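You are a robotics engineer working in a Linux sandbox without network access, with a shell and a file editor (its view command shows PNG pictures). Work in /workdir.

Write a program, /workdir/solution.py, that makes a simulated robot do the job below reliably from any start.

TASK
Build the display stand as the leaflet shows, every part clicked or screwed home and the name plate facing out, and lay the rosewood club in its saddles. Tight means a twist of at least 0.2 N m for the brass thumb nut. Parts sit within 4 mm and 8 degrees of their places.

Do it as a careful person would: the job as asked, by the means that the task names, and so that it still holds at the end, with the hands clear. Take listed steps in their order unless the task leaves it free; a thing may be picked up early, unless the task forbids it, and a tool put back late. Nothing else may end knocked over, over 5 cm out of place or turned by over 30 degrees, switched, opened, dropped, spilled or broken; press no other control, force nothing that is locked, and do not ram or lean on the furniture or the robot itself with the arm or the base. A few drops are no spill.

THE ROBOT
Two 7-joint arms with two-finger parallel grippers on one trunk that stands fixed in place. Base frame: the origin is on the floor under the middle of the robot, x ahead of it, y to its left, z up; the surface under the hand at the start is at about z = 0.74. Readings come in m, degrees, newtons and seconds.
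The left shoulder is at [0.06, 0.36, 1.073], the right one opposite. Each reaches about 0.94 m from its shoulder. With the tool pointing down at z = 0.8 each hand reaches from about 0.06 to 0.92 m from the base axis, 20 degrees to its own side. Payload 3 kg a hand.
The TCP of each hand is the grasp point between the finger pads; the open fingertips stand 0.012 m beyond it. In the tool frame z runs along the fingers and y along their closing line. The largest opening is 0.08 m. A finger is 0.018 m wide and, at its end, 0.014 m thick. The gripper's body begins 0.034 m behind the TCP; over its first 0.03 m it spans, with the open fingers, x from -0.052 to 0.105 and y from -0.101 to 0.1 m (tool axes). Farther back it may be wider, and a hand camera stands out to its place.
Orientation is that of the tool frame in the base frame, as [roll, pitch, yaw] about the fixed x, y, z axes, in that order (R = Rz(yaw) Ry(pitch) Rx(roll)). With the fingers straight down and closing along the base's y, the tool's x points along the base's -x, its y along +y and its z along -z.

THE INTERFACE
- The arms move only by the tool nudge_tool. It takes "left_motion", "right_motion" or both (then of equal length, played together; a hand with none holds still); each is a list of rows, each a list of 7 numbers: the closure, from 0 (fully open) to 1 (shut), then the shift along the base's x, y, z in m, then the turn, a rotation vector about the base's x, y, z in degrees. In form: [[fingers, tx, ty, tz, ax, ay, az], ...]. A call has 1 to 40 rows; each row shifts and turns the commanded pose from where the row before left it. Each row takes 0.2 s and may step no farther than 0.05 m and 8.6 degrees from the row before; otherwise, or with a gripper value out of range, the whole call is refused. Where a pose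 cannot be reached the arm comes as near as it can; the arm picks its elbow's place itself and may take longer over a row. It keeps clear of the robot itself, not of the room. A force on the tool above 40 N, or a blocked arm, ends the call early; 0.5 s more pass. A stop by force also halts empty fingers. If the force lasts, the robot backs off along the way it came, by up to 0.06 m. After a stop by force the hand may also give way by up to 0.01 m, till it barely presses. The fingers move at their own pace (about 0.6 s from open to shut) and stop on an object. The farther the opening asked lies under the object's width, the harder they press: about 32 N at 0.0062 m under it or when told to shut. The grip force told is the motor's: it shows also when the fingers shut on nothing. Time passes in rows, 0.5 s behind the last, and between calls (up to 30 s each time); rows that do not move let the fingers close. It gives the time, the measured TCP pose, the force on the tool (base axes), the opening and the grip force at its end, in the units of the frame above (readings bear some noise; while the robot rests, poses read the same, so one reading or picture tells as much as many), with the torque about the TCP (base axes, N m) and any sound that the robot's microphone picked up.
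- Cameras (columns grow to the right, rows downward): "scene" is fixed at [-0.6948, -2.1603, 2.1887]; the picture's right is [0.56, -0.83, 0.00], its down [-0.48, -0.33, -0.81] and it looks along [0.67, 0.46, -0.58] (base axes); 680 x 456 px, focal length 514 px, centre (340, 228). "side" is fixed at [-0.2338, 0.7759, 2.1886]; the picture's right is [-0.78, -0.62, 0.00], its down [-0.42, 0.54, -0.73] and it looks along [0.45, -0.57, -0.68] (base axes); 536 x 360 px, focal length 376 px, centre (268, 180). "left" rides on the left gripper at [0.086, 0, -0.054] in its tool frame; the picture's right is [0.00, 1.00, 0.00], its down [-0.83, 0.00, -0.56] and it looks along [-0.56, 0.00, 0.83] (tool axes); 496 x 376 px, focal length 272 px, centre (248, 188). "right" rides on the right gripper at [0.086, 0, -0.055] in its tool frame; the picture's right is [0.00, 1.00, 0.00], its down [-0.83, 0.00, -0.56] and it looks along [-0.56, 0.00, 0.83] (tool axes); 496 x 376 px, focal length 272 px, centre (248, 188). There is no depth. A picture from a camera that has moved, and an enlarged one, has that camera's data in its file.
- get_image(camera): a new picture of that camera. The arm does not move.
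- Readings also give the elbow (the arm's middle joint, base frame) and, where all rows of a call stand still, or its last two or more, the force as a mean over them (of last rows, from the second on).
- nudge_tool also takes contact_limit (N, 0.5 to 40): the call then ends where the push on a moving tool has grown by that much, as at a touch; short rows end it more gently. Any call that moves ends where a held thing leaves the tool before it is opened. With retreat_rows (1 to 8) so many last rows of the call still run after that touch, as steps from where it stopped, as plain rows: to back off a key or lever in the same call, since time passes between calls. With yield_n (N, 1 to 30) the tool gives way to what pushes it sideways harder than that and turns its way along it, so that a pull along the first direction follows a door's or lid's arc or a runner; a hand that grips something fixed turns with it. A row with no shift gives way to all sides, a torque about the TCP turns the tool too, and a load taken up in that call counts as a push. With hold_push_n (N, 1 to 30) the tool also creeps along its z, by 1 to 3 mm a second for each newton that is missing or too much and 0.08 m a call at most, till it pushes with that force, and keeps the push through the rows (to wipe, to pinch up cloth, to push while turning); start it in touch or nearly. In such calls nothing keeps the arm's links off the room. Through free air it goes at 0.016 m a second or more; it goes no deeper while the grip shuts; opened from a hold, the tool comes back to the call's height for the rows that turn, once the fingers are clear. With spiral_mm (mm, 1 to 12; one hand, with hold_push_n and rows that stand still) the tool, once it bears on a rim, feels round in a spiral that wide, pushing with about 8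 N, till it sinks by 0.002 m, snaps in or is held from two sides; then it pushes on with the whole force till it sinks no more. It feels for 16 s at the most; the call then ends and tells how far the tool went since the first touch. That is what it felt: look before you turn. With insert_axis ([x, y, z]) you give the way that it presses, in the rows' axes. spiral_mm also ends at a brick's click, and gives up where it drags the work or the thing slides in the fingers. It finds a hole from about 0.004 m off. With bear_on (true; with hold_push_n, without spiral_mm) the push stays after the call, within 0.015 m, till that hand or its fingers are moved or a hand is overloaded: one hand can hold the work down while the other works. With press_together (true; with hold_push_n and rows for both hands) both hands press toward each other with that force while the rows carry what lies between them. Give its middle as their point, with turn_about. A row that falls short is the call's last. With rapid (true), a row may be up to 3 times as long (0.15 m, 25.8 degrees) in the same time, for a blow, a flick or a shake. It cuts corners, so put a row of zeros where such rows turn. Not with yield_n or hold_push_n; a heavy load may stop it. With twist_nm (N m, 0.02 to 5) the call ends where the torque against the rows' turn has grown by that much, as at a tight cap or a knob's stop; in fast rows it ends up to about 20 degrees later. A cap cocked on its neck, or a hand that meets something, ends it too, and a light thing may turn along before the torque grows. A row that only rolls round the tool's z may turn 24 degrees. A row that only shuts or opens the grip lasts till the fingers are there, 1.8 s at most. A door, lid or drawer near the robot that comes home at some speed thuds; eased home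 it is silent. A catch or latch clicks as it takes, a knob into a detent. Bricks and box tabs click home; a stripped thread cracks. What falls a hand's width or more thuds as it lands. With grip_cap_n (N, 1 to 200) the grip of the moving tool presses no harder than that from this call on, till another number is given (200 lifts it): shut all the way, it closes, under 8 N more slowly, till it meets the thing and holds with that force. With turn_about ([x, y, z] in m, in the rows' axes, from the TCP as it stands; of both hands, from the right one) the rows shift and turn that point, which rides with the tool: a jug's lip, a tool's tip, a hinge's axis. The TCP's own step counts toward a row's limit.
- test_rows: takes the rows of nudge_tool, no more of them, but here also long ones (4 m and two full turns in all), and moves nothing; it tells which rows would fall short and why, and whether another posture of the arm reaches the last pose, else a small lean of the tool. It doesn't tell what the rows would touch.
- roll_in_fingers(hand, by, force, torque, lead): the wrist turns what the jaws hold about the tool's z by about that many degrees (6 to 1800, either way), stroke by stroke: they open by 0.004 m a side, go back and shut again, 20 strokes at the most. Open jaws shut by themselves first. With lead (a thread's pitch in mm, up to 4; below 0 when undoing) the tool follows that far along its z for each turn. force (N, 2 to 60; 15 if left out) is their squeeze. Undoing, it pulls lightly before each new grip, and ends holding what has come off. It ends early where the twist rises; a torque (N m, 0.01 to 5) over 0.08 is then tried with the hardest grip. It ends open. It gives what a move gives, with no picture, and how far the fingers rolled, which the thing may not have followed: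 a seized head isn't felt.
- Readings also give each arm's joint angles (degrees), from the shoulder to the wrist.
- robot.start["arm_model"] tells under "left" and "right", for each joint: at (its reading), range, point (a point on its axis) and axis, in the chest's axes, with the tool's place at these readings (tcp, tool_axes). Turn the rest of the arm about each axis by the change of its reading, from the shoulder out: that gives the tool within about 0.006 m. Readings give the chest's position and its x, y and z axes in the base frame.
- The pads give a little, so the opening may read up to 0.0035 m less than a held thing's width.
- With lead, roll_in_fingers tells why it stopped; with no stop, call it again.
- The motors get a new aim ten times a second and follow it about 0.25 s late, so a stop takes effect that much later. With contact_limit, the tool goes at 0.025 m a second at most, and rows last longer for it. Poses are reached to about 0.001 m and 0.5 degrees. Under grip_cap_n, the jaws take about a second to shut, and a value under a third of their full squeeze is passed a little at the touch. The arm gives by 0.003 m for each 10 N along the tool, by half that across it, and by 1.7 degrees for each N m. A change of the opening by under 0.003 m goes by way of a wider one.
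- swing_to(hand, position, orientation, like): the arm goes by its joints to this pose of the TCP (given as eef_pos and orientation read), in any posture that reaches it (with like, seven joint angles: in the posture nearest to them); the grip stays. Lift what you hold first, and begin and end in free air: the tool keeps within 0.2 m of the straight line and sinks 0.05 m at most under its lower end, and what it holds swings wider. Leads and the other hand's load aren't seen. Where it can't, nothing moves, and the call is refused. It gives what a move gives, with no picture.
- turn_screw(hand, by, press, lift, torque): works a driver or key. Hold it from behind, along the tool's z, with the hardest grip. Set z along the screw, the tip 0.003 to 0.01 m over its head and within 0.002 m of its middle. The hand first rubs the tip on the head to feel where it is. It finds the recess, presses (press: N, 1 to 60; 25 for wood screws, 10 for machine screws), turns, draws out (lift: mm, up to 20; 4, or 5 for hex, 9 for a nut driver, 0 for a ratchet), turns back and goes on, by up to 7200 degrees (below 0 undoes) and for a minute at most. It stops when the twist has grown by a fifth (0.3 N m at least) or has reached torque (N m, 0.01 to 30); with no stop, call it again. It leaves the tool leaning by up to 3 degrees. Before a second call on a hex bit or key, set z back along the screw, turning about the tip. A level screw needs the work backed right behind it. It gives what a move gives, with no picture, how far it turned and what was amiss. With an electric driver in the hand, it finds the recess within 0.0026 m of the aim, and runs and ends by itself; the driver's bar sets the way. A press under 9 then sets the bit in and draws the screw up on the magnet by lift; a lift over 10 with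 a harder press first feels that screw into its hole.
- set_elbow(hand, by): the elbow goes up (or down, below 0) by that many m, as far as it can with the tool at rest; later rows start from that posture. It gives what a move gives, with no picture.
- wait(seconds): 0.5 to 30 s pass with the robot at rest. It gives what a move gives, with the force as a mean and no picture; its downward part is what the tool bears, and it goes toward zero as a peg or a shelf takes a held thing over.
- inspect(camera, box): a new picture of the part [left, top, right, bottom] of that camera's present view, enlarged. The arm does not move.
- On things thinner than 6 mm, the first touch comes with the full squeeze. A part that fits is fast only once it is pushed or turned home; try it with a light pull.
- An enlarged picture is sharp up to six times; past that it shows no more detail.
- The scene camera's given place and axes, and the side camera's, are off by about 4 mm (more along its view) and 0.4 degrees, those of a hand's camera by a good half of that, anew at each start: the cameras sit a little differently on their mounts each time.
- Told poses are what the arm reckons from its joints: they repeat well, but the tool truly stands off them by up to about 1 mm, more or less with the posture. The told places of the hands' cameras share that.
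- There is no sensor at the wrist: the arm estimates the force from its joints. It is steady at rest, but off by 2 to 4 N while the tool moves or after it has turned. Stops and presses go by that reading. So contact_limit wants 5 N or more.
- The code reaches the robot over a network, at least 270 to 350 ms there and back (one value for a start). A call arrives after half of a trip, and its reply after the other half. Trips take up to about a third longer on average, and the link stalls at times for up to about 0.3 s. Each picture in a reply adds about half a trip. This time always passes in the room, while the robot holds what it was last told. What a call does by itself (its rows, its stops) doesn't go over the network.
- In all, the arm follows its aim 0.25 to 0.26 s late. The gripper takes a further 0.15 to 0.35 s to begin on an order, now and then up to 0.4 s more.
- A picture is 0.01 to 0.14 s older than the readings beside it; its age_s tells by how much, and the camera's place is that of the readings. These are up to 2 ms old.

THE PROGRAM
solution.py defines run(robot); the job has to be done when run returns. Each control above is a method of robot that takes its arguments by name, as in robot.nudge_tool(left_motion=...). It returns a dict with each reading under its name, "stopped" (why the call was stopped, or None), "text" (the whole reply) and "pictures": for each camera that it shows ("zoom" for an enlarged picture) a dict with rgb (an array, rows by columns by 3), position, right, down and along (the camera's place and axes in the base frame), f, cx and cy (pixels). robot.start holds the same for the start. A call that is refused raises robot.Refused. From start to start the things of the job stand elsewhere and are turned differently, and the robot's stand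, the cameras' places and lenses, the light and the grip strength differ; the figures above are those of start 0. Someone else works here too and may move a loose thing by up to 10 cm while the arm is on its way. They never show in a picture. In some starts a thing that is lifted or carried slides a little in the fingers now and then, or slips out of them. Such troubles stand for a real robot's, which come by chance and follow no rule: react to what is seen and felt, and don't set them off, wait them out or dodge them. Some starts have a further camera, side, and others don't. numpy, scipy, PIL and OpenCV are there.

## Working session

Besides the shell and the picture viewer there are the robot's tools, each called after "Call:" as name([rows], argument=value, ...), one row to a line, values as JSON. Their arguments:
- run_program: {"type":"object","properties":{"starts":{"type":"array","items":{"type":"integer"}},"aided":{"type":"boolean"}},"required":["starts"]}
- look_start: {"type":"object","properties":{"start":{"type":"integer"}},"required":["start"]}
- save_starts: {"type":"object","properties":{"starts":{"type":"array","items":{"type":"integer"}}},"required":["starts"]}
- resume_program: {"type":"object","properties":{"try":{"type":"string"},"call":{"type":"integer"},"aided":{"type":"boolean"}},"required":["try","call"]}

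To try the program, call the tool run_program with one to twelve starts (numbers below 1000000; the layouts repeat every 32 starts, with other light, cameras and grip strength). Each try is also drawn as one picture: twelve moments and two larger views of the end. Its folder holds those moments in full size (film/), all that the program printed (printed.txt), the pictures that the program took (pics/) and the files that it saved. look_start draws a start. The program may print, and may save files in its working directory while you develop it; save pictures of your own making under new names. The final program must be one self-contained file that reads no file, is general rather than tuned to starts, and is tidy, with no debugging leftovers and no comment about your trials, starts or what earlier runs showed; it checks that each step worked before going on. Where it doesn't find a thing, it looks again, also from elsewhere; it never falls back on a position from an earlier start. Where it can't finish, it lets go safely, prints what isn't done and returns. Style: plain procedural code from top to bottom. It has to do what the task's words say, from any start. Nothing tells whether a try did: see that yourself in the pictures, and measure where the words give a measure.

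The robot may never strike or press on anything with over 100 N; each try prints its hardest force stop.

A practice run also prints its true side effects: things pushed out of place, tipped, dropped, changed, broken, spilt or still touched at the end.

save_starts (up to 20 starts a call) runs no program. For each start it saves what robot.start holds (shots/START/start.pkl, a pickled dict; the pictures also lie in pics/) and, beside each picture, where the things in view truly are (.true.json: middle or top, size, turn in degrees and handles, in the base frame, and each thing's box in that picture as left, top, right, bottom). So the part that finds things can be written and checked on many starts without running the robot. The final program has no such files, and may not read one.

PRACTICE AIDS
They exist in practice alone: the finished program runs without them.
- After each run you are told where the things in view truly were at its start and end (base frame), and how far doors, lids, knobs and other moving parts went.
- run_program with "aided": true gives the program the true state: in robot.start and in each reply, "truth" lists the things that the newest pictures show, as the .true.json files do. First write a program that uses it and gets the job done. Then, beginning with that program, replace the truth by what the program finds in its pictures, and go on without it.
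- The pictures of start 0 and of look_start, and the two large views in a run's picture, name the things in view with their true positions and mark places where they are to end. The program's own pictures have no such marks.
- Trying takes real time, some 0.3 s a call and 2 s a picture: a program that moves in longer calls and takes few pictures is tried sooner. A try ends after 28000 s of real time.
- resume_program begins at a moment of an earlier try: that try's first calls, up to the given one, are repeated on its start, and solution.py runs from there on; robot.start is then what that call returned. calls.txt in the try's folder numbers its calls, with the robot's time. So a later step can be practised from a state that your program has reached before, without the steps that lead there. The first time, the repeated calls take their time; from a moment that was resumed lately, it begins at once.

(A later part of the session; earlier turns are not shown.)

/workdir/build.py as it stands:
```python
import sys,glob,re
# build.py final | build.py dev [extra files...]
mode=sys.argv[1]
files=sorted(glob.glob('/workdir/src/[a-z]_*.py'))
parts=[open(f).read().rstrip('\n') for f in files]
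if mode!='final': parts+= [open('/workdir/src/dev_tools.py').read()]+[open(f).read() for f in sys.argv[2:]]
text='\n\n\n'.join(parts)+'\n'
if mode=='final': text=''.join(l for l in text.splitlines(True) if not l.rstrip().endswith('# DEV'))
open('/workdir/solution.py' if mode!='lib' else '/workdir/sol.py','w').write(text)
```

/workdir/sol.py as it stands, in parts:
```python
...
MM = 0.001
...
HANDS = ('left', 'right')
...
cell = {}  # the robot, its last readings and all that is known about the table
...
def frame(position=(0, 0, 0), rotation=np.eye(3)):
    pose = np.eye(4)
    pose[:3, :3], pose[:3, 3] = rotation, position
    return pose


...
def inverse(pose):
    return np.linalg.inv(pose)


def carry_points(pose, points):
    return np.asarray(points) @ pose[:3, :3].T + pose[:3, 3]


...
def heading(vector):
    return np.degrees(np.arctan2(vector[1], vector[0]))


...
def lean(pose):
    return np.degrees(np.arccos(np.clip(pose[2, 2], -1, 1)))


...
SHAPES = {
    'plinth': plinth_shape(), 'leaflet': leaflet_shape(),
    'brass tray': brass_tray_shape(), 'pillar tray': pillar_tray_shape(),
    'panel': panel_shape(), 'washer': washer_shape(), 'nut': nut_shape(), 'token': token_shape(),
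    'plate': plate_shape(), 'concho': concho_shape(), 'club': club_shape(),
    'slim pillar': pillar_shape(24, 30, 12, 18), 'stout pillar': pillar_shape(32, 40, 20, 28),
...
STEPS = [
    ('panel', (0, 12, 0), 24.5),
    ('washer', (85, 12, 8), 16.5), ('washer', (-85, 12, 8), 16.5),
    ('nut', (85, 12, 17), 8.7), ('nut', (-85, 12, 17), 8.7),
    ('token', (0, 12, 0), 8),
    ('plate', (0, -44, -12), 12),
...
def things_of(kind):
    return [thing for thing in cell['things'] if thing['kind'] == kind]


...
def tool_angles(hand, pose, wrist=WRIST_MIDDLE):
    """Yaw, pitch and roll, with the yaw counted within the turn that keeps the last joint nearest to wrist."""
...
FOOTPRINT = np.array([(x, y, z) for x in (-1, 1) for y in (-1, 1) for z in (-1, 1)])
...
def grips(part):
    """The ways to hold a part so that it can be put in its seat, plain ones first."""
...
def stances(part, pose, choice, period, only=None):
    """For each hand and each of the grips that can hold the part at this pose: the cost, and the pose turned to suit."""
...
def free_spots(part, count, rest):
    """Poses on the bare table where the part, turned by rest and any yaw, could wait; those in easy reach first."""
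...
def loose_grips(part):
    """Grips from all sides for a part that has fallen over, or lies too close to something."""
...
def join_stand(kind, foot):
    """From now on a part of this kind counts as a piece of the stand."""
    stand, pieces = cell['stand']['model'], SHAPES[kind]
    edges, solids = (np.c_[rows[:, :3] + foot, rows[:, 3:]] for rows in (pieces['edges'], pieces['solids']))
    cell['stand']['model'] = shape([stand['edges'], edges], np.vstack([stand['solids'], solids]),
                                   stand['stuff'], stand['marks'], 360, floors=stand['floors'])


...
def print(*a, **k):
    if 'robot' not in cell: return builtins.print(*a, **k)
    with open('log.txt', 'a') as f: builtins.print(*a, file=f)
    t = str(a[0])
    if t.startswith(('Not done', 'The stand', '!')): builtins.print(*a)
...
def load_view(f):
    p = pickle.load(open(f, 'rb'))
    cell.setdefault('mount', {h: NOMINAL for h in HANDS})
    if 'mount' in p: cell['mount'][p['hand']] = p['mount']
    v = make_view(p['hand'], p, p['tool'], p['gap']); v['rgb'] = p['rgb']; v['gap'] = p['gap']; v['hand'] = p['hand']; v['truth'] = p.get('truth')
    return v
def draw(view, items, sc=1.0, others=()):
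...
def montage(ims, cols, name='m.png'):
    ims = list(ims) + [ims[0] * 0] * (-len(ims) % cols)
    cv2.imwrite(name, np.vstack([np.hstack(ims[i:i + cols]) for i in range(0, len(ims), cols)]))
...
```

```bash
cd /workdir && cp -r src src_v5 && sed -n 400,450p runs/030_start77/log.txt | cut -c1-260; ls runs/030_start77 | grep '^s' | tr '\n' ' '; cat t6.py
```

```text
      held stout pillar v196 share 0.87 rating 0.87 moved [-0.5 -0.1  0.4] [0.  0.2 0.1]
    #935 2372.0 41:48 nudge l contac=6 [597.6 116.  806.2] F [-1.1 -0.3  0.5] gap 39.8 | stopped in row 7 (left hand): TOUCH
   snapshot 937 
  plan right seat 0.28 [0.5974 0.116  0.7401] [ 45. -10.   0.] [ 0.7978 -0.03    0.7525] [176. -10.   0.] 0
        truth stout pillar [0.597, 0.117, 0.777] yaw 135.0 tilt 0
      look stout pillar v197 share 0.78 rating 0.78 moved [-1.2  0.  -0.3] [ 0.  -0.   0.1]
      look stout pillar v198 share 0.73 rating 0.73 moved [ 0.2  0.1 -0.1] [ 0.  -0.  -0.1]
    carry 41 heights [79, 79, 102, 104, 106, 109, 109, 108, 108, 97, 97]
      held stout pillar v199 share 0.75 rating 0.75 moved [ 0.8 -0.3 -0.2] [-0.4 -0.1  0.3]
      stand plinth v199 share 0.73 rating 0.73 moved [-0.3  0.9 -0.2] [ 0.2 -0.  -0.1]
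      held stout pillar v201 share 0.78 rating 0.78 moved [-0.1  0.2  0.1] [0.1 0.  0.1]
      stand plinth v201 share 0.71 rating 0.71 moved [ 0.2 -0.6  0.2] [-0.   0.   0.1]
    #956 2417.6 42:28 nudge r contac=6 [798.2 -29.4 809.1] F [-0.2  1.4 -1.2] gap 31.7 | heard: snap stopped in row 10 (right hand): TOUCH
    lowered [-0.   0.5  0.1]
    #957 2419.9 42:32 nudge r contac=14 [798.2 -29.4 809.1] F [ 0.  -0.2 -0.1] gap 31.7 | stopped in row 6 (right hand): TOUCH
    pressed [-0.   0.5  0.1]
        truth stout pillar [0.798, -0.03, 0.79] yaw -95.0 tilt 0
      stand plinth v202 share 0.73 rating 0.73 moved [-0.3 -0.   0.2] [ 0.1 -0.1 -0.1]
STEP small saddle (-175, 12, 55) 2423.7 16:42:37
   snapshot 960 
  plan left seat 0.0 [0.6397 0.6292 0.7401] [-87.   0.   0.] [0.8242 0.3196 0.8187] [-94.   0.   0.] 0
      look small saddle v203 share 0.80 rating 0.80 moved [-0.6  1.2 -0.3] [ 0.  -0.   0.1]
      look small saddle v204 share 0.90 rating 0.90 moved [ 0.4 -0.3 -0.1] [-0.  -0.  -0.1]
    carry 35 heights [34, 44, 40, 36, 56, 56, 56, 92, 113]
    carry 35 heights [118, 113, 85, 80, 80, 68, 58, 61, 59]
    carry 25 heights [45, 45, 34, 34, 34, 34, 34]
        truth large saddle [0.79, 0.461, 0.756] yaw -92.0 tilt 0
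      held small saddle v205 share 0.27 rating 0.27 moved [-4.   0.4 -1.1] [-0.6  0.5  0.3]
    #979 2476.8 43:28 nudge l contac=6 [601.2 116.9 764.5] F [ 0.4 -0.2 -0.1] gap 57.5 | stopped in row 2 (left hand): TOUCH
    carry 19 heights [35, 35, 35, 35, 35]
      held small saddle v206 share 0.12 rating 0.12 moved [-0.1  1.5  0.1] [ 0.  -0.1 -0. ]
    #983 2485.5 43:37 nudge l contac=6 [597.2 169.2 764.7] F [0.6 0.4 0.8] gap 57.5 | stopped in row 5 (left hand): TOUCH
    #984 2487.1 43:38 nudge l contac=6 [597.2 169.3 764.5] F [ 0.1 -0.4  0.4] gap 57.5 | stopped in row 3 (left hand): TOUCH
    carry 45 heights [35, 35, 35, 35, 35, 36, 45, 45, 46, 46, 46, 47]
      held small saddle v207 share 0.12 rating 0.12 moved [-2.1 -0.1 -0.3] [ 0.  -0.3 -0. ]
    #989 2502.0 43:53 nudge l contac=6 [ 564.5 -155.6  771.4] F [-0.1  0.7  0.1] gap 57.5 | stopped in row 5 (left hand): TOUCH
    #990 2503.5 43:54 nudge l contac=6 [ 564.9 -155.7  770.9] F [ 0.  -0.1  0.1] gap 57.5 | stopped in row 3 (left hand): TOUCH
    carry 86 heights [86, 96, 97, 97, 97, 96, 72, 65, 59, 58, 56, 55, 55, 54, 54, 54, 54, 45, 45, 45, 44, 41]
      held small saddle v208 share 0.14 rating 0.14 moved [-0.3 -0.4  0.3] [ 0.2 -0.7 -0.1]
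    #997 2530.1 44:19 nudge l contac=6 [640.  624.8 764.7] F [0.7 0.2 0.3] gap 57.5 | stopped in row 4 (left hand): TOUCH
    #998 2531.6 44:21 nudge l contac=6 [640.1 624.8 764.7] F [-0.2 -0.2  0.8] gap 57.5 | stopped in row 3 (left hand): TOUCH
Not done: small saddle, large saddle, club
! JUDGE ['small saddle off [-318.6 -206.9  -76.2] tilt 90 spin 3.0', 'large saddle off [-489.6  -43.   -75.2] tilt 0 spin 2.0', 'club off [  37.9 -148.5  -91.1] tilt 0 spin 4.0']
s053.pkl s070.pkl s094.pkl s112.pkl s134.pkl s151.pkl s173.pkl s369.pkl s439.pkl s455.pkl s470.pkl s485.pkl s502.pkl s520.pkl s538.pkl s556.pkl s574.pkl s592.pkl s609.pkl s624.pkl s639.pkl s657.pkl s793.pkl s809.pkl s831.pkl s837.pkl s858.pkl s879.pkl s901.pkl s921.pkl s937.pkl s960.pkl solution.py from sol import *
import sys,json,glob
def layout(s):
    T={}
    for f in glob.glob(f'shots/{s}/pics/*.true.json'):
        j=json.load(open(f)); j=j if isinstance(j,list) else j['things']
        for t in truth_things(j): T[t['kind'],*t['pose'][:2,3].round(3)]=t
    T=list(T.values()); P=[t for t in T if t['kind']=='plinth'][0]['pose']
    if not any(t['kind']=='leaflet' for t in T): T.append(make_thing('leaflet',frame((P[0,3]+0.246,P[1,3],0.74),turn('z',-90))))
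    return T
def merge(stand,part,foot):
    m=stand['model']; e=part['model']['edges'].copy(); so=part['model']['solids'].copy(); e[:,:3]+=np.array(foot)*MM; so[:,:3]+=np.array(foot)*MM
    stand['model']=shape([m['edges'],e],np.vstack([m['solids'],so]),m['stuff'],m['marks'],360,floors=(24,))
if __name__=='__main__':
  cell.update(table=0.74,refused=[],shoulder={h:np.array((0.06,0.36*SIDE[h],1.073)) for h in HANDS})
  for s in range(int(sys.argv[1]),int(sys.argv[2])):
    T=cell['things']=layout(s); t0=time.time()
    stand=[t for t in T if t['kind']=='plinth'][0]; c=[t for t in T if t['kind']=='club'][0]['pose'][:2,3]
    tr=[t['pose'][:2,3] for t in T if 'tray' in t['kind']]; c=np.array([round((tr[0][0]-0.21)/0.05)*0.05,round((c[1]+0.01)/0.05)*0.05-0.01])
    cell['table top']=np.array([[c+(a,b)] for a,b in((0,-.63),(.8,-.63),(.8,.63),(0,.63))],np.float32)
    out=f'{s} n{len(T)} x{stand["pose"][0,3]:.2f} '
    for kind,foot,depth in STEPS:
        if not any(t['kind']==kind for t in T): continue
        for a in range(4):
            parts=[t for t in T if t['kind']==kind]
            p=choose_plan(parts,stand['pose']@frame(np.array(foot)*MM))
            if p is None: out+=f'**{kind} NONE** '; part=parts[0] if parts else None; break
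            part=p['part']; pitch=tool_angles('left',p['grip']['pose'])[1]
            if not (p['aim']=='seat') or p['cost']>0.5 or (kind=='nut' and abs(pitch)>1): out+=f"{kind[:7].replace(' ','')}{'' if p['aim']=='seat' else '>'}{p['hand'][0].upper()}{pitch:.0f}:{p['cost']:.2f}{'' if p['aim']=='seat' else '@%.0f'%(1e3*from_table_edge(p['target'][:2,3]))} "
            if (p['aim']=='seat'): break
            part['pose']=p['target']
        if part: T[:]=others_than(part); merge(stand,part,foot)
    print(out,round(time.time()-t0),flush=True)
```

```bash
cd /workdir && tail -n 30 runs/030_start92/log.txt | cut -c1-260; tail -n 30 runs/030_start85/log.txt | cut -c1-260; cat t10.py
```

```text
      held stout pillar v106 share 0.75 rating 0.75 moved [0.  0.  0.2] [ 0.5 -0.3  0.1]
      stand plinth v106 share 0.76 rating 0.76 moved [-0.1 -0.1 -0.2] [0.1 0.2 0.3]
      held stout pillar v108 share 0.71 rating 0.71 moved [-0.1  0.1 -0.1] [ 0.  0. -0.]
      stand plinth v108 share 0.77 rating 0.77 moved [-0.3 -0.  -0.1] [ 0.  0. -0.]
    #568 1398.0 26:47 nudge r contac=6 [ 754.1 -184.4  807.9] F [-1.3 -3.4 -1.4] gap 31.5 | heard: snap stopped in row 10 (right hand): TOUCH
    lowered [-0.4 -0.5  0.7]
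    #569 1400.0 26:50 nudge r contac=14 [ 754.1 -184.4  807.9] F [-0.9 -0.2 -0.4] gap 31.5 | stopped in row 6 (right hand): TOUCH
    pressed [-0.4 -0.5  0.7]
        truth stout pillar [0.755, -0.184, 0.79] yaw -92.0 tilt 0
      stand plinth v109 share 0.75 rating 0.75 moved [0.2 0.4 0.2] [ 0.  -0.1  0. ]
STEP small saddle (-175, 12, 55) 1403.7 16:26:55
   snapshot 572 
  plan left seat 0.0 [0.7338 0.4015 0.7448] [-90.  -0.   0.] [0.7666 0.1658 0.8193] [-92.   0.   0.] 0
      look small saddle v110 share 0.80 rating 0.80 moved [-0.2  0.6 -0.3] [ 0.   0.  -0.2]
      look small saddle v111 share 0.89 rating 0.89 moved [ 0.2 -0.3 -0.3] [-0. -0. -0.]
    carry 23 heights [35, 55, 55, 55, 91, 112]
      held small saddle v112 share 0.80 rating 0.80 moved [-0.1  0.9 -0.1] [ 0.4  0.5 -0. ]
      stand plinth v112 share 0.71 rating 0.71 moved [ 0.4 -0.1  1. ] [ 0.1 -0.3 -0.3]
      held small saddle v114 share 0.80 rating 0.80 moved [-0.3  0.1  0.2] [-0.   0.1  0.3]
      stand plinth v114 share 0.72 rating 0.72 moved [-0.1  0.2 -0.4] [-0. -0.  0.]
    #589 1439.1 27:38 nudge l contac=6 [767.4 166.2 831.3] F [-1.3  1.5  0.1] gap 57.8 | heard: snap stopped in row 8 (left hand): TOUCH
    lowered [ 0.  -0.2  0.2]
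    #590 1441.1 27:42 nudge l contac=14 [767.4 166.2 831.3] F [ 1.1 -1.4 -0.4] gap 57.8 | stopped in row 6 (left hand): TOUCH
    pressed [ 0.  -0.2  0.2]
        truth small saddle [0.767, 0.166, 0.832] yaw -92.0 tilt 0
      stand plinth v115 share 0.71 rating 0.71 moved [-0.1  0.3  0.4] [0.1 0.1 0. ]
STEP large saddle (175, 12, 55) 1444.7 16:27:46
   snapshot 593 
Not done: large saddle, club
! JUDGE ['large saddle off [-502.9  -49.5  -75.2] tilt 0 spin 2.0', 'club off [  28.2 -183.1  -91.1] tilt 0 spin -1.0']
    nut [ 915.1 -335.1  740.3] 0.0 (0.77, 1.06)
    large saddle [722.9 471.4 744.3] 90.0 (0.87, 1.04)
    washer [ 589.2 -356.7  740.3] 0.0 (0.83, 1.02)
    plate [593.1 503.2 744.3] -90.3 (0.88, 0.95)
    washer [ 794.  -260.9  744.3] 0.0 (0.79, 0.94)
    nut [ 527.9 -207.8  740.3] -0.0 (0.66, 0.92)
    concho [ 872.7 -111.4  740.3] -0.0 (0.69, 0.88)
    token [775.2 606.9 740.3] 75.4 (0.68, 0.88)
    stout pillar [822.9 468.4 744.3] 89.8 (0.6, 0.85)
    concho [ 645.1 -256.7  744.3] 0.0 (0.57, 0.84)
    slim pillar [925.4 568.2 740.3] 17.8 (0.38, 0.6)
STEP panel (0, 12, 0) 100.2 15:55:10
   snapshot 53 
  plan right table 0.57 [ 0.7335 -0.1794  0.7513] [0. 0. 0.] [0.531  0.229  0.7403] [90. -0.  0.] 0
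      look panel v25 share 0.94 rating 0.94 moved [-0.6 -0.8 -0. ] [-0.  -0.  -0.2]
      look panel v26 share 0.88 rating 0.88 moved [-0.5  0.  -0.4] [0. 0. 0.]
    carry 57 heights [48, 60, 93, 103, 103, 103, 103, 103, 83, 81, 77, 74, 68, 66, 50]
      held panel v27 share 0.83 rating 0.83 moved [ 0.3 -0.3 -0.2] [-0.1 -0.3  0.1]
    #68 172.5 56:35 nudge r contac=6 [531.  228.4 754.2] F [ 0.6 -0.3 -0.1] gap 51.2 | stopped in row 8 (right hand): TOUCH
   snapshot 70 
  plan left seat 0.08 [0.5309 0.2294 0.7403] [-90.  -0.   0.] [0.7766 0.1289 0.7643] [-90.   0.   0.] 0
        truth red leather panel [0.531, 0.229, 0.744] yaw 90.0 tilt 0
      look panel v28 share 0.87 rating 0.87 moved [ 1.1 -0.1 -0.4] [-0. -0.  0.]
        truth red leather panel [0.542, 0.202, 0.744] yaw 90.0 tilt 0
      look panel v29 share 0.24 rating 0.24 moved [-5.7  2.7  0. ] [-0.  0.  0.]
      recognise panel v32 share 0.85 rating 397.30 moved [-28.  -11.5  -0.6] [-0.3 -0.2 -0. ]
! examine panel [0.5311 0.2306] (array([0.5425, 0.2025, 0.7394]), 0)
   snapshot 84 
Not done: panel, washer, washer, nut, nut, token, plate, concho, concho, slim pillar, stout pillar, small saddle, large saddle, club
! JUDGE ['panel off [ -71.1 -235.3  -24. ] tilt 0 spin 1.0', 'washer off [302.4  24.8 -28.4] tilt 0 spin 0', 'washer off [472.4  24.8 -28.4] tilt 0 spin 0', 'nut off [ 254.1 -242.1  -41. ] tilt 0 spin 0', 'nut off [ 424.1 -242.1  -41. ] tilt 0 spin 0', 'token 
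from sol import *
import sys
cell.update(table=0.74,things=[])
ims=[]
for a in sys.argv[2:]:
    n=pickle.load(open(f'runs/{sys.argv[1]}/n{a}.pkl','rb'))
    v=load_view(f'runs/{sys.argv[1]}/v{n["views"][-1]:03d}.pkl')
    th=dict(n['thing'],pose=n['pose'])
    im=draw(v,[th],1.0,n['others']); ims.append(cv2.resize(im,(496,376)))
    print(a,round(n['share'],2),len(visible_edges(th,v,n['others'])[0]))
montage(ims,min(len(ims),3))
```

```bash
cd /workdir && sed -n '960,982p' runs/030_start77/calls.txt | cut -c1-330; python t10.py 030_start77 204_look 205_held 206_held 207_held 208_held; ls runs/030_start77/film
```

```text
960 2424.0 s get_image
961 2430.4 s nudge_tool
962 2430.7 s test_rows
963 2431.1 s test_rows
964 2435.2 s nudge_tool
965 2435.5 s inspect
966 2440.0 s nudge_tool
967 2440.3 s inspect
968 2443.8 s nudge_tool
969 2445.5 s nudge_tool
970 2447.0 s swing_to
971 2448.5 s nudge_tool
972 2456.5 s nudge_tool
973 2457.8 s nudge_tool
974 2466.1 s nudge_tool
975 2467.2 s nudge_tool
976 2473.2 s nudge_tool
977 2473.6 s inspect
978 2475.6 s nudge_tool
979 2476.8 s nudge_tool
980 2478.2 s nudge_tool
981 2483.0 s nudge_tool
982 2483.4 s inspect
204_look 0.9 122
205_held 0.27 83
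206_held 0.12 82
207_held 0.12 81
208_held 0.14 83
00_0s.png
01_48s.png
02_129s.png
03_254s.png
04_394s.png
05_612s.png
06_888s.png
07_1096s.png
08_1352s.png
09_1769s.png
10_2183s.png
11_2540s.png
```

View /workdir/m.png

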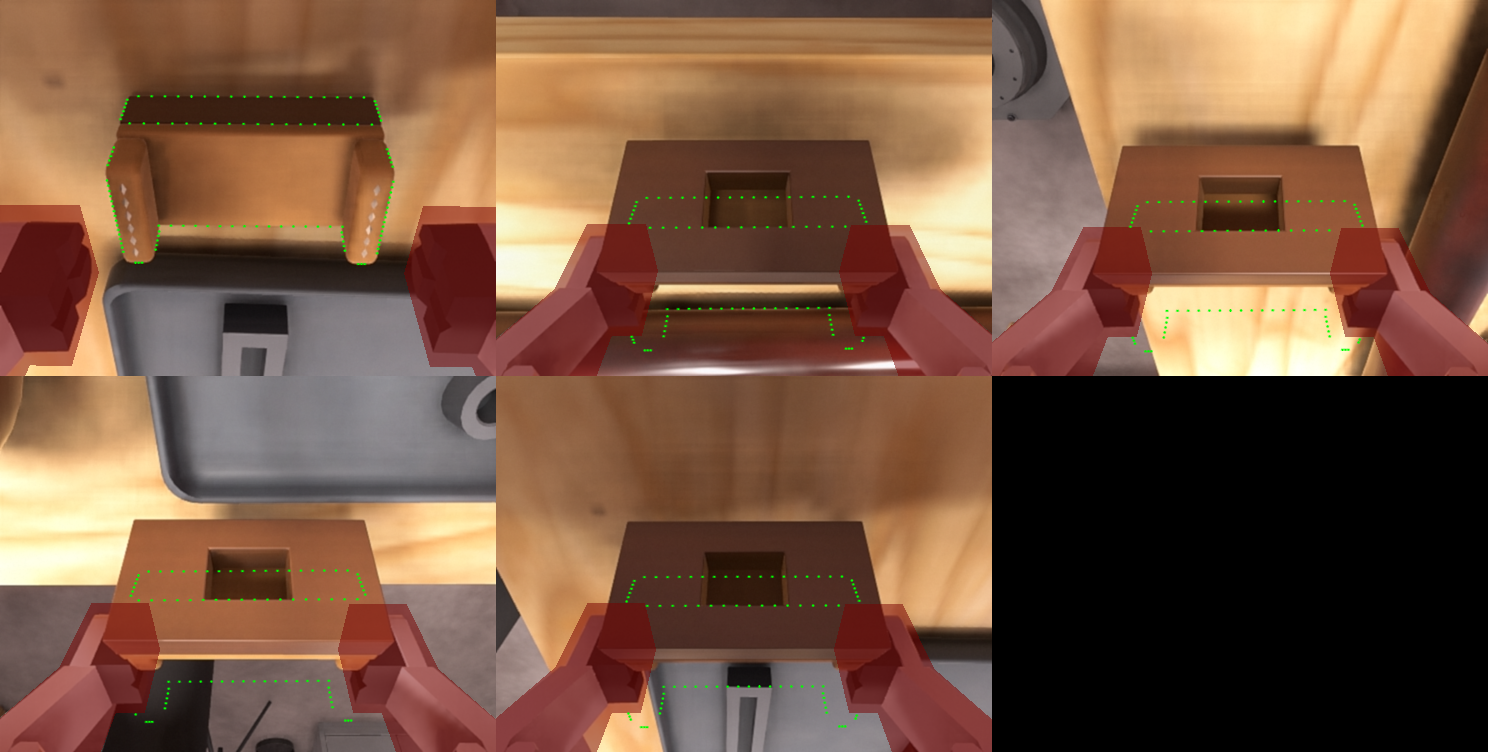

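```bash
cd /workdir && python build.py lib && (timeout 1500 python t6.py 23 32 > o1.txt 2>&1 &) ; cat runs/0{2[0-9],30}_start*/log.txt | grep -E '^      held' | python -c "
import sys,re,collections,numpy as np
d=collections.defaultdict(list)
for l in sys.stdin:
    m=re.match(r'\s+held (.*) v\d+ share ([\d.]+)',l)
    if m: d[m[1]].append(float(m[2]))
for k,v in d.items(): print(k,len(v),np.sort(v)[:12],np.median(v))
"; cat runs/0{2[0-9],30}_start*/log.txt | grep -A1 SLID | cut -c1-150 | grep -v '^--'
```

```text
washer 53 [0.67 0.74 0.76 0.76 0.77 0.77 0.77 0.78 0.78 0.79 0.79 0.79] 0.87
nut 76 [0.4  0.43 0.58 0.63 0.73 0.73 0.76 0.76 0.77 0.79 0.8  0.8 ] 0.865
concho 37 [0.57 0.65 0.65 0.66 0.67 0.67 0.67 0.68 0.68 0.68 0.68 0.68] 0.7
panel 32 [0.75 0.77 0.78 0.79 0.79 0.79 0.8  0.81 0.81 0.81 0.82 0.82] 0.83
token 22 [0.72 0.72 0.73 0.73 0.74 0.76 0.76 0.76 0.76 0.76 0.76 0.77] 0.765
plate 31 [0.73 0.77 0.78 0.79 0.8  0.82 0.84 0.86 0.87 0.87 0.88 0.88] 0.91
slim pillar 19 [0.54 0.54 0.63 0.63 0.63 0.63 0.63 0.64 0.65 0.65 0.67 0.68] 0.65
small saddle 24 [0.12 0.12 0.14 0.27 0.41 0.77 0.78 0.79 0.8  0.8  0.8  0.8 ] 0.805
large saddle 15 [0.81 0.82 0.82 0.82 0.85 0.85 0.85 0.85 0.85 0.86 0.87 0.87] 0.85
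stout pillar 23 [0.64 0.64 0.65 0.68 0.69 0.69 0.7  0.71 0.71 0.72 0.72 0.72] 0.72
club 2 [0.23 0.25] 0.24
! SLID club 0.0 0.25
      held club v142 share 0.25 rating 0.25 moved [-1.2 -0.2 14.6] [ 0.4  9.9 -0.4]
! SLID club 0.0 0.23
      held club v144 share 0.23 rating 0.23 moved [-1.4 -0.4 20.1] [ 0.2 11.8 -0.1]
! SLID panel 0.37 0.88
      held panel v27 share 0.88 rating 0.88 moved [ 0.3 -0.1 -6. ] [-0.  -0.2 -0.1]
! SLID nut 0.73 0.88
      held nut v62 share 0.88 rating 0.88 moved [-0.4  0.2  1.2] [-0.  -2.4 -0. ]
! SLID nut 0.52 0.92
      held nut v65 share 0.92 rating 0.92 moved [-0.9 -0.1 -0.9] [-2.4 -5.  -0.1]
! SLID nut 0.51 0.9
      held nut v66 share 0.90 rating 0.90 moved [ 2.2 -0.3  1.6] [-2.1 -4.3 -0. ]
! SLID nut 0.52 0.85
      held nut v87 share 0.85 rating 0.85 moved [ 1.2 -0.1 -3.2] [-2.3 -3.5 -0.1]
! SLID nut 0.24 0.43
      held nut v88 share 0.43 rating 0.43 moved [-4.2  0.2  0.3] [-0.4 11.5  0.5]
! SLID nut 0.43 0.85
      held nut v109 share 0.85 rating 0.85 moved [ 1.1 -0.1 -3.5] [-3.1 -3.2 -0.1]
! SLID nut 0.27 0.4
      held nut v110 share 0.40 rating 0.40 moved [-3.2  0.2  2.2] [-0.2 11.4  0.7]
! SLID nut 0.3 0.88
      held nut v135 share 0.88 rating 0.88 moved [-0.3  0.2 -2.6] [-0.2 -4.4 -0. ]
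! SLID nut 0.64 0.88
      held nut v195 share 0.88 rating 0.88 moved [ 0.7 -0.6 -1.8] [-2.7 -3.3 -0.1]
! SLID nut 0.4 0.87
      held nut v196 share 0.87 rating 0.87 moved [-0.9  0.   1.8] [-1.2 -7.1 -0.4]
! SLID nut 0.66 0.87
      held nut v217 share 0.87 rating 0.87 moved [-0.1 -0.6 -1.3] [-2.9 -2.4 -0. ]
! SLID nut 0.64 0.87
      held nut v218 share 0.87 rating 0.87 moved [-0.3 -0.4  0.6] [-3.6 -1.4 -0. ]
! SLID nut 0.57 0.83
      held nut v239 share 0.83 rating 0.83 moved [ 0.6 -0.3 -2.1] [-3.  -1.4 -0. ]
! SLID panel 0.67 0.89
      held panel v27 share 0.89 rating 0.89 moved [ 0.6 -0.3 -2.8] [-0.5 -3.6 -0. ]
! SLID nut 0.67 0.85
      held nut v77 share 0.85 rating 0.85 moved [-1.3  0.   1.2] [ 0.1 -2.3 -0. ]
! SLID nut 0.74 0.88
      held nut v62 share 0.88 rating 0.88 moved [-1.   0.6  0.9] [ 0.4 -2.5  0. ]
! SLID nut 0.72 0.89
      held nut v62 share 0.89 rating 0.89 moved [-0.4  0.2  1.1] [ 0.2 -2.5  0. ]
! SLID nut 0.73 0.85
      held nut v62 share 0.85 rating 0.85 moved [-0.5  0.4  1. ] [ 0.4 -2.4  0. ]
! SLID nut 0.74 0.89
      held nut v62 share 0.89 rating 0.89 moved [-0.8  0.2  1. ] [ 0.2 -2.4  0. ]
! SLID nut 0.66 0.88
      held nut v62 share 0.88 rating 0.88 moved [-0.4  0.5 -1.9] [ 0.  -3.2  0. ]
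      SLID plate 0.75 0.91
      held plate v90 share 0.91 rating 0.91 moved [-1.6 -0.   0.7] [-0.1  2.5  0. ]
      SLID plate 0.65 0.9
      held plate v120 share 0.90 rating 0.90 moved [-2.5  0.1  1.3] [0.1 4.9 0.1]
      SLID plate 0.85 0.98
      held plate v121 share 0.98 rating 0.98 moved [-1.3  0.3  0.3] [0.4 2.5 0.2]
      SLID plate 0.79 0.93
      held plate v146 share 0.93 rating 0.93 moved [-1.4 -0.2  0.4] [-0.4  2.4  0. ]
      SLID nut 0.74 0.87
      held nut v61 share 0.87 rating 0.87 moved [-0.6  0.6  0.8] [ 0.4 -2.4  0. ]
      SLID token 0.24 0.88
      held token v68 share 0.88 rating 0.88 moved [ 0.7  0.2 -4. ] [ 0.  -0.1 -0.3]
      SLID nut 0.74 0.92
      held nut v151 share 0.92 rating 0.92 moved [ 0.2  0.  -2.2] [ 0.2 -1.9  0. ]
      SLID small saddle 0.22 0.41
      held small saddle v122 share 0.41 rating 0.41 moved [ -2.7  -0.2 -10.3] [-0.8  8.8 -1.4]
      SLID small saddle 0.36 0.84
      held small saddle v123 share 0.84 rating 0.84 moved [-1.3  0.6 -9.6] [1.1 1.1 1.5]
      SLID panel 0.33 0.83
      held panel v27 share 0.83 rating 0.83 moved [-0.  -0.2 -4.6] [ 0.5 -0.1 -0.2]
```

```bash
cd /workdir && cat > t17.py <<'E'
from sol import *
import sys
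def load(run,n):
    cell.update(pickle.load(open(f'/workdir/runs/{run}/s{n:03d}.pkl','rb')))
    for t in cell['things']: t['model']=SHAPES[t['kind']]; t.setdefault('fast',False)
    for kind,foot,_ in cell['done']: join_stand(kind,np.array(foot)*MM)
    cell['refused']=[]
def topview(name='m.png',extra=(),sc=900):
    im=np.full((int(1.5*sc),int(1.1*sc),3),255,np.uint8)
    px=lambda p:np.int32(np.c_[(p[:,0]-0.25)*sc,(0.75-p[:,1])*sc])
    cv2.polylines(im,[px(cell['table top'][:,0])],True,(0,0,0))
    for t in cell['things']:
        for so in t['model']['solids']:
            b=carry_points(t['pose'],so[:3]+FOOTPRINT*(so[3:6]+so[7])); cv2.polylines(im,[cv2.convexHull(px(b))],True,(200,0,0))
    for P in extra:
        for u in px(P): cv2.circle(im,tuple(map(int,u)),1,(0,0,255))
    cv2.imwrite(name,np.rot90(im))
if __name__=='__main__':
    load(sys.argv[1],int(sys.argv[2])); kind,foot,_=STEPS[len(cell['done'])]
    for t in cell['things']: print(t['kind'],t['pose'][:3,3],round(heading(t['pose'][:3,0])),round(lean(t['pose'])))
    for part in things_of(kind):
        seat=cell['stand']['pose']@frame(np.array(foot)*MM); ch=grips(part); per=part['model']['period']
        for nm,pose in (('src',part['pose']),('dst',seat)):
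            st=stances(part,pose,ch,per); print(nm,{(h[0],n,round(tool_angles('left',ch[n]['pose'])[1])):round(s['cost'],2) for (h,n),s in st.items()})
        print(len(list(free_spots(part,14,np.eye(3)))), len(stances(part,part['pose'],loose_grips(part),360)))
    topview()
E
python t17.py 030_start92 593
```

```text
plinth [ 0.7492 -0.0089  0.7654] -92 0
leaflet [ 1.0173 -0.0009  0.7408] -90 0
club [ 0.5746 -0.0065  0.7408] -93 0
brass tray [ 0.7089 -0.372   0.7408] -90 0
pillar tray [0.7075 0.3513 0.7408] -90 0
large saddle [0.724  0.3195 0.7448] 90 0
src {('l', 0, 0): np.float64(0.45), ('l', 1, -10): np.float64(0.47), ('l', 2, 10): np.float64(0.47), ('l', 3, 0): np.float64(0.18), ('l', 4, -10): np.float64(0.21), ('l', 5, 10): np.float64(0.21), ('l', 6, -20): np.float64(0.56), ('l', 7, 20): np.float64(0.56), ('l', 8, -20): np.float64(0.29), ('l', 9, 20): np.float64(0.29), ('l', 10, -30): np.float64(0.7), ('l', 12, -30): np.float64(0.43), ('l', 13, 30): np.float64(0.84)}
dst {('r', 0, 0): np.float64(0.0), ('r', 1, -10): np.float64(0.03), ('r', 2, 10): np.float64(0.03), ('r', 3, 0): np.float64(0.03), ('r', 4, -10): np.float64(0.06), ('r', 5, 10): np.float64(0.06), ('r', 6, -20): np.float64(0.12), ('r', 7, 20): np.float64(0.11), ('r', 8, -20): np.float64(0.15), ('r', 9, 20): np.float64(0.14), ('r', 10, -30): np.float64(0.26), ('r', 11, 30): np.float64(0.26), ('r', 12, -30): np.float64(0.29), ('r', 13, 30): np.float64(0.29)}
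7 58
```

View /workdir/m.png

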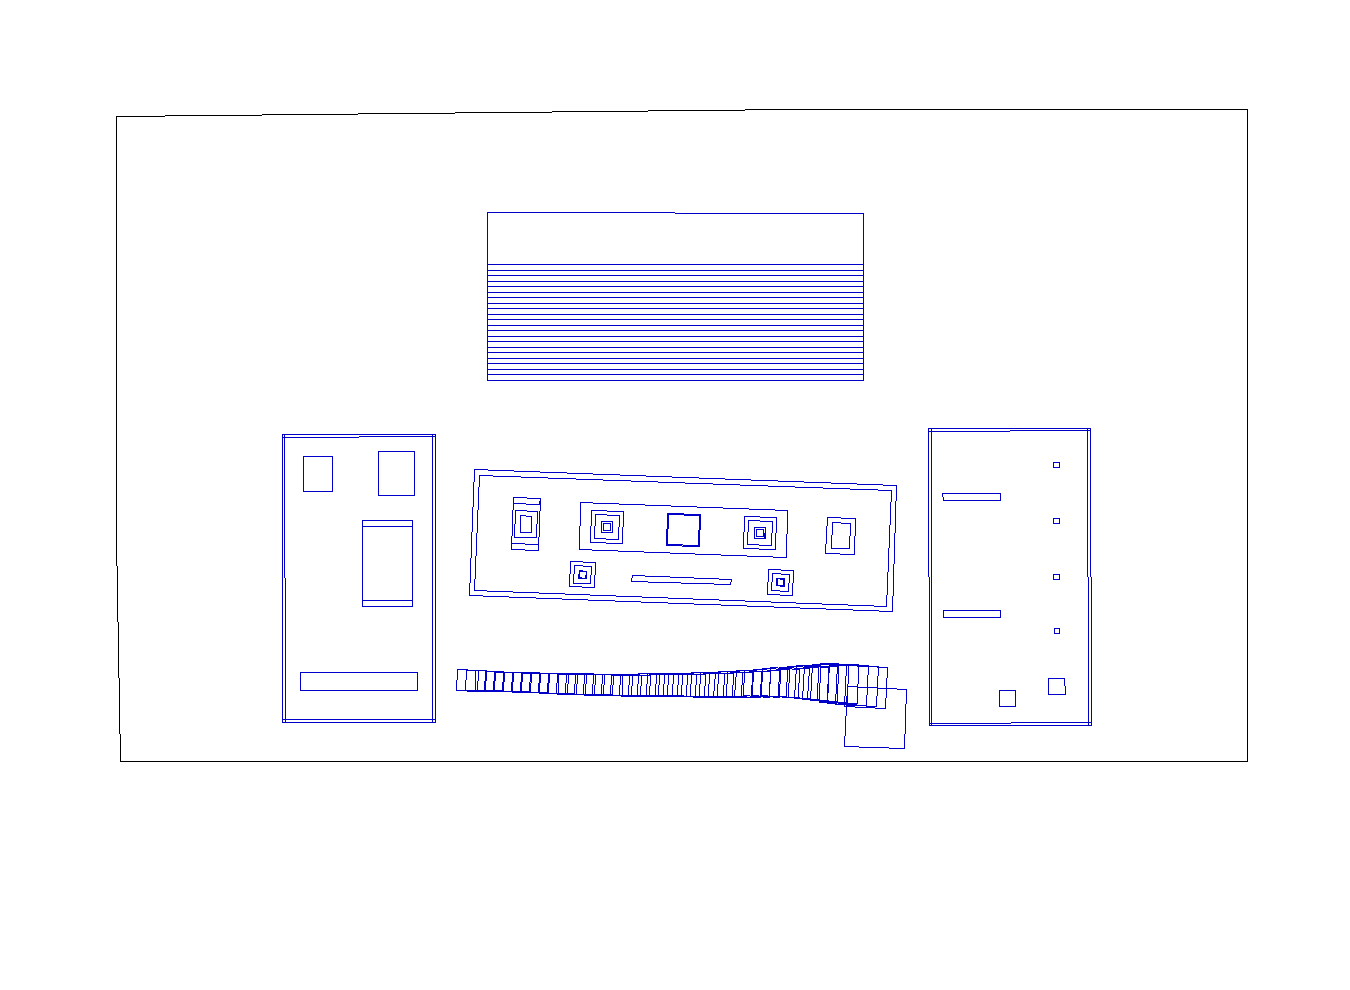

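```bash
cd /workdir && cat > t.py <<'E'
from t17 import *
load('030_start92',593)
part=things_of('large saddle')[0]; ch=grips(part)
print(cell['table top'][:,0])
for s in free_spots(part,14,np.eye(3)):
    st=stances(part,s,ch,180)
    print(s[:2,3],round(heading(s[:3,0])),{h:min([round(float(v['cost']),2) for k,v in st.items() if k[0]==h],default=None) for h in HANDS})
E
python t.py; cat o1.txt
```

```text
[[ 1.228 -0.132]
 [ 1.22   0.62 ]
 [ 0.752  0.62 ]
 [ 0.504  0.616]
 [ 0.504 -0.636]
 [ 1.228 -0.636]]
[0.539 0.176] 0 {'left': None, 'right': None}
[0.539 0.12 ] 0 {'left': None, 'right': None}
[0.539 0.064] 0 {'left': None, 'right': None}
[0.539 0.008] 0 {'left': None, 'right': None}
[0.644 0.057] 0 {'left': None, 'right': None}
[0.644 0.113] 0 {'left': None, 'right': None}
[0.644 0.169] 0 {'left': None, 'right': None}
```

```bash
cd /workdir && grep -n "STEP nut (-85" -A48 runs/030_start77/log.txt | cut -c1-220; cat o1.txt
```

```text
166:STEP nut (-85, 12, 17) 1043.7 16:19:10
167-   snapshot 439 
168-  plan right table 1.33 [ 0.6179 -0.1901  0.7441] [150.  20.  -0.] [0.597  0.194  0.7401] [90. 20.  0.] 0
169-      look nut v86 share 0.93 rating 0.93 moved [ 0.2 -0.4  0.1] [ 0.  0. -0.]
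170-      look nut v87 share 0.69 rating 0.69 moved [-0.1  0.4  0.2] [ 0.  0. -0.]
171-    #447 1075.2 19:36 nudge r contac=7 [ 618.3 -190.8  764.3] F [-0.8 -1.7  2.3] gap 36.3 | stopped in row 9 (right hand): TOUCH
172-      recognise nut v90 share 0.85 rating 140.36 moved [ 0.1 -0.1  0.1] [-0.1  0.   0. ]
173-! examine nut [ 0.6181 -0.1901] (array([ 0.6181, -0.1902,  0.7444]), 0)
174-   snapshot 455 
175-  plan right table 1.17 [ 0.6181 -0.1902  0.7444] [-30. -20.  -0.] [0.618  0.033  0.7401] [ 75. -20.  -0.] 0
176-      look nut v91 share 0.87 rating 0.87 moved [-0.2  0.1  0.1] [ 0. -0.  0.]
177-      look nut v92 share 0.86 rating 0.86 moved [ 0.  -0.   0.2] [-0. -0. -0.]
178-    #462 1120.8 20:13 nudge r contac=7 [ 617.7 -189.8  764.6] F [-0.5  1.   1.6] gap 35.7 | stopped in row 8 (right hand): TOUCH
179-      recognise nut v95 share 0.86 rating 141.32 moved [ 0.1 -0.1 -0.4] [-0.2 -0.1  0. ]
180-! examine nut [ 0.618  -0.1902] (array([ 0.618 , -0.1903,  0.7443]), 0)
181-   snapshot 470 
182-  plan right table 1.66 [ 0.618  -0.1903  0.7443] [-30. -30.  -0.] [0.618  0.033  0.7401] [ 90. -30.   0.] 0
183-      look nut v96 share 0.94 rating 0.94 moved [0.1 0.1 0.1] [ 0. -0.  0.]
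184-      look nut v97 share 0.79 rating 0.79 moved [-0.5  0.1  0.2] [ 0. -0.  0.]
185-      recognise nut v100 share 0.85 rating 140.16 moved [ 0.5 -0.2 -0.2] [0.3 0.1 0. ]
186-! examine nut [ 0.6177 -0.1901] (array([ 0.6182, -0.1903,  0.7443]), 0)
187-   snapshot 485 
188-  plan left seat 1.84 [ 0.6182 -0.1903  0.7443] [60.  0.  0.] [0.8168 0.2286 0.7808] [-49.  -0.  -0.] 0
189-      look nut v101 share 0.94 rating 0.94 moved [-0.3  0.1  0. ] [ 0. -0. -0.]
190-      look nut v102 share 0.86 rating 0.86 moved [ 0.  -0.3  0. ] [ 0. -0. -0.]
191-    #493 1205.5 21:19 nudge l contac=7 [ 617.9 -190.1  765. ] F [-0.7 -0.5  1. ] gap 36.1 | stopped in row 8 (left hand): TOUCH
192-      recognise nut v105 share 0.77 rating 119.53 moved [0.2 0.1 0.1] [-1.  -0.1 -0. ]
193-! examine nut [ 0.618  -0.1905] (array([ 0.6181, -0.1904,  0.7444]), 1)
194-   snapshot 502 
195-  plan left seat 1.71 [ 0.6181 -0.1904  0.7444] [-225.   -1.    1.] [0.8168 0.2286 0.7808] [-49.  -0.  -0.] 0
196-      look nut v106 share 0.85 rating 0.85 moved [-0.2 -0.2  0.1] [ 0.  0. -0.]
197-      look nut v107 share 0.76 rating 0.76 moved [ 0.3 -0.3  0.1] [ 0.  0. -0.]
198-    #511 1257.6 21:58 nudge l contac=7 [ 618.3 -189.9  765. ] F [-0.9  0.8  0.9] gap 36.1 | stopped in row 8 (left hand): TOUCH
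199-      recognise nut v110 share 0.83 rating 133.16 moved [-0.2  0.7 -0.5] [1.3 0.3 0. ]
200-! examine nut [ 0.6182 -0.1907] (array([ 0.618 , -0.1901,  0.7441]), 0)
201-   snapshot 520 
202-  plan left seat 2.0 [ 0.618  -0.1901  0.7441] [-75.  -0.  -0.] [0.8168 0.2286 0.7808] [-49.  -0.  -0.] 0
203-      look nut v111 share 0.85 rating 0.85 moved [-0.1 -1.1  0.1] [-0. -0. -0.]
204-      look nut v112 share 0.70 rating 0.70 moved [-0.1  0.6  0.2] [-0. -0. -0.]
205-    #529 1308.7 22:37 nudge l contac=7 [ 618.1 -191.1  765.1] F [-0.6  0.7 -0.1] gap 36.1 | stopped in row 7 (left hand): TOUCH
206-      recognise nut v115 share 0.82 rating 131.06 moved [ 0.1  0.4 -0.2] [-0.9 -0.2 -0. ]
207-! examine nut [ 0.6179 -0.1906] (array([ 0.618 , -0.1902,  0.7442]), 0)
208-   snapshot 538 
209-  plan left seat 1.86 [ 0.618  -0.1902  0.7442] [-45.   0.  -0.] [0.8168 0.2286 0.7808] [-49.  -0.  -0.] 0
210-      look nut v116 share 0.92 rating 0.92 moved [-0.2 -1.   0. ] [-0. -0. -0.]
211-      look nut v117 share 0.80 rating 0.80 moved [0.  0.7 0.3] [-0. -0.  0.]
212-    #547 1359.8 23:19 nudge l contac=7 [ 617.7 -190.4  765. ] F [0.3 0.2 0.4] gap 35.9 | stopped in row 8 (left hand): TOUCH
213-      recognise nut v120 share 0.84 rating 138.05 moved [ 0.2  0.3 -0.2] [ 0.1 -0.2  0. ]
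214-! examine nut [ 0.6178 -0.1904] (array([ 0.618 , -0.1902,  0.7442]), 0)
23 n17 x0.67 nut>R20:1.48@49 stoutp>L-0:0.40@49 larges>L-0:0.40@49  24
24 n17 x0.73 nut>R10:0.46@49 stoutp>L-0:0.40@49 larges>L-0:0.40@49  9
25 n17 x0.72 nut>R-0:0.40@147 stoutp>L-0:0.40@147 larges>L-0:0.54@140  6
26 n17 x0.66 nut>R-0:0.47@49  8
```

```bash
cd /workdir && cat > t.py <<'E'
from t17 import *
load('030_start77',502)
tray=things_of('brass tray')[0]; nut=things_of('nut')[0]
print(carry_points(inverse(tray['pose']),nut['pose'][:3,3]), heading(tray['pose'][:3,0]), tray['pose'][:3,3])
ims=[]
for n in (101,102,103,104,105,106):
    v=load_view(f'runs/030_start77/v{n:03d}.pkl'); ims.append(cv2.resize(draw(v,[tray,nut],1.0,[]),(496,376)))
print([ (t['name'],t['centre'],t['size'],t['yaw']) for t in v['truth'] if 'tray' in t['name']])
montage(ims,3)
E
python t.py
```

```text
[-0.0307 -0.1433  0.0044] -89.73438914179607 [ 0.7616 -0.2204  0.7401]
[('brass tray', [0.761, -0.22, 0.747], [0.18, 0.33, 0.015], -90.0)]
```

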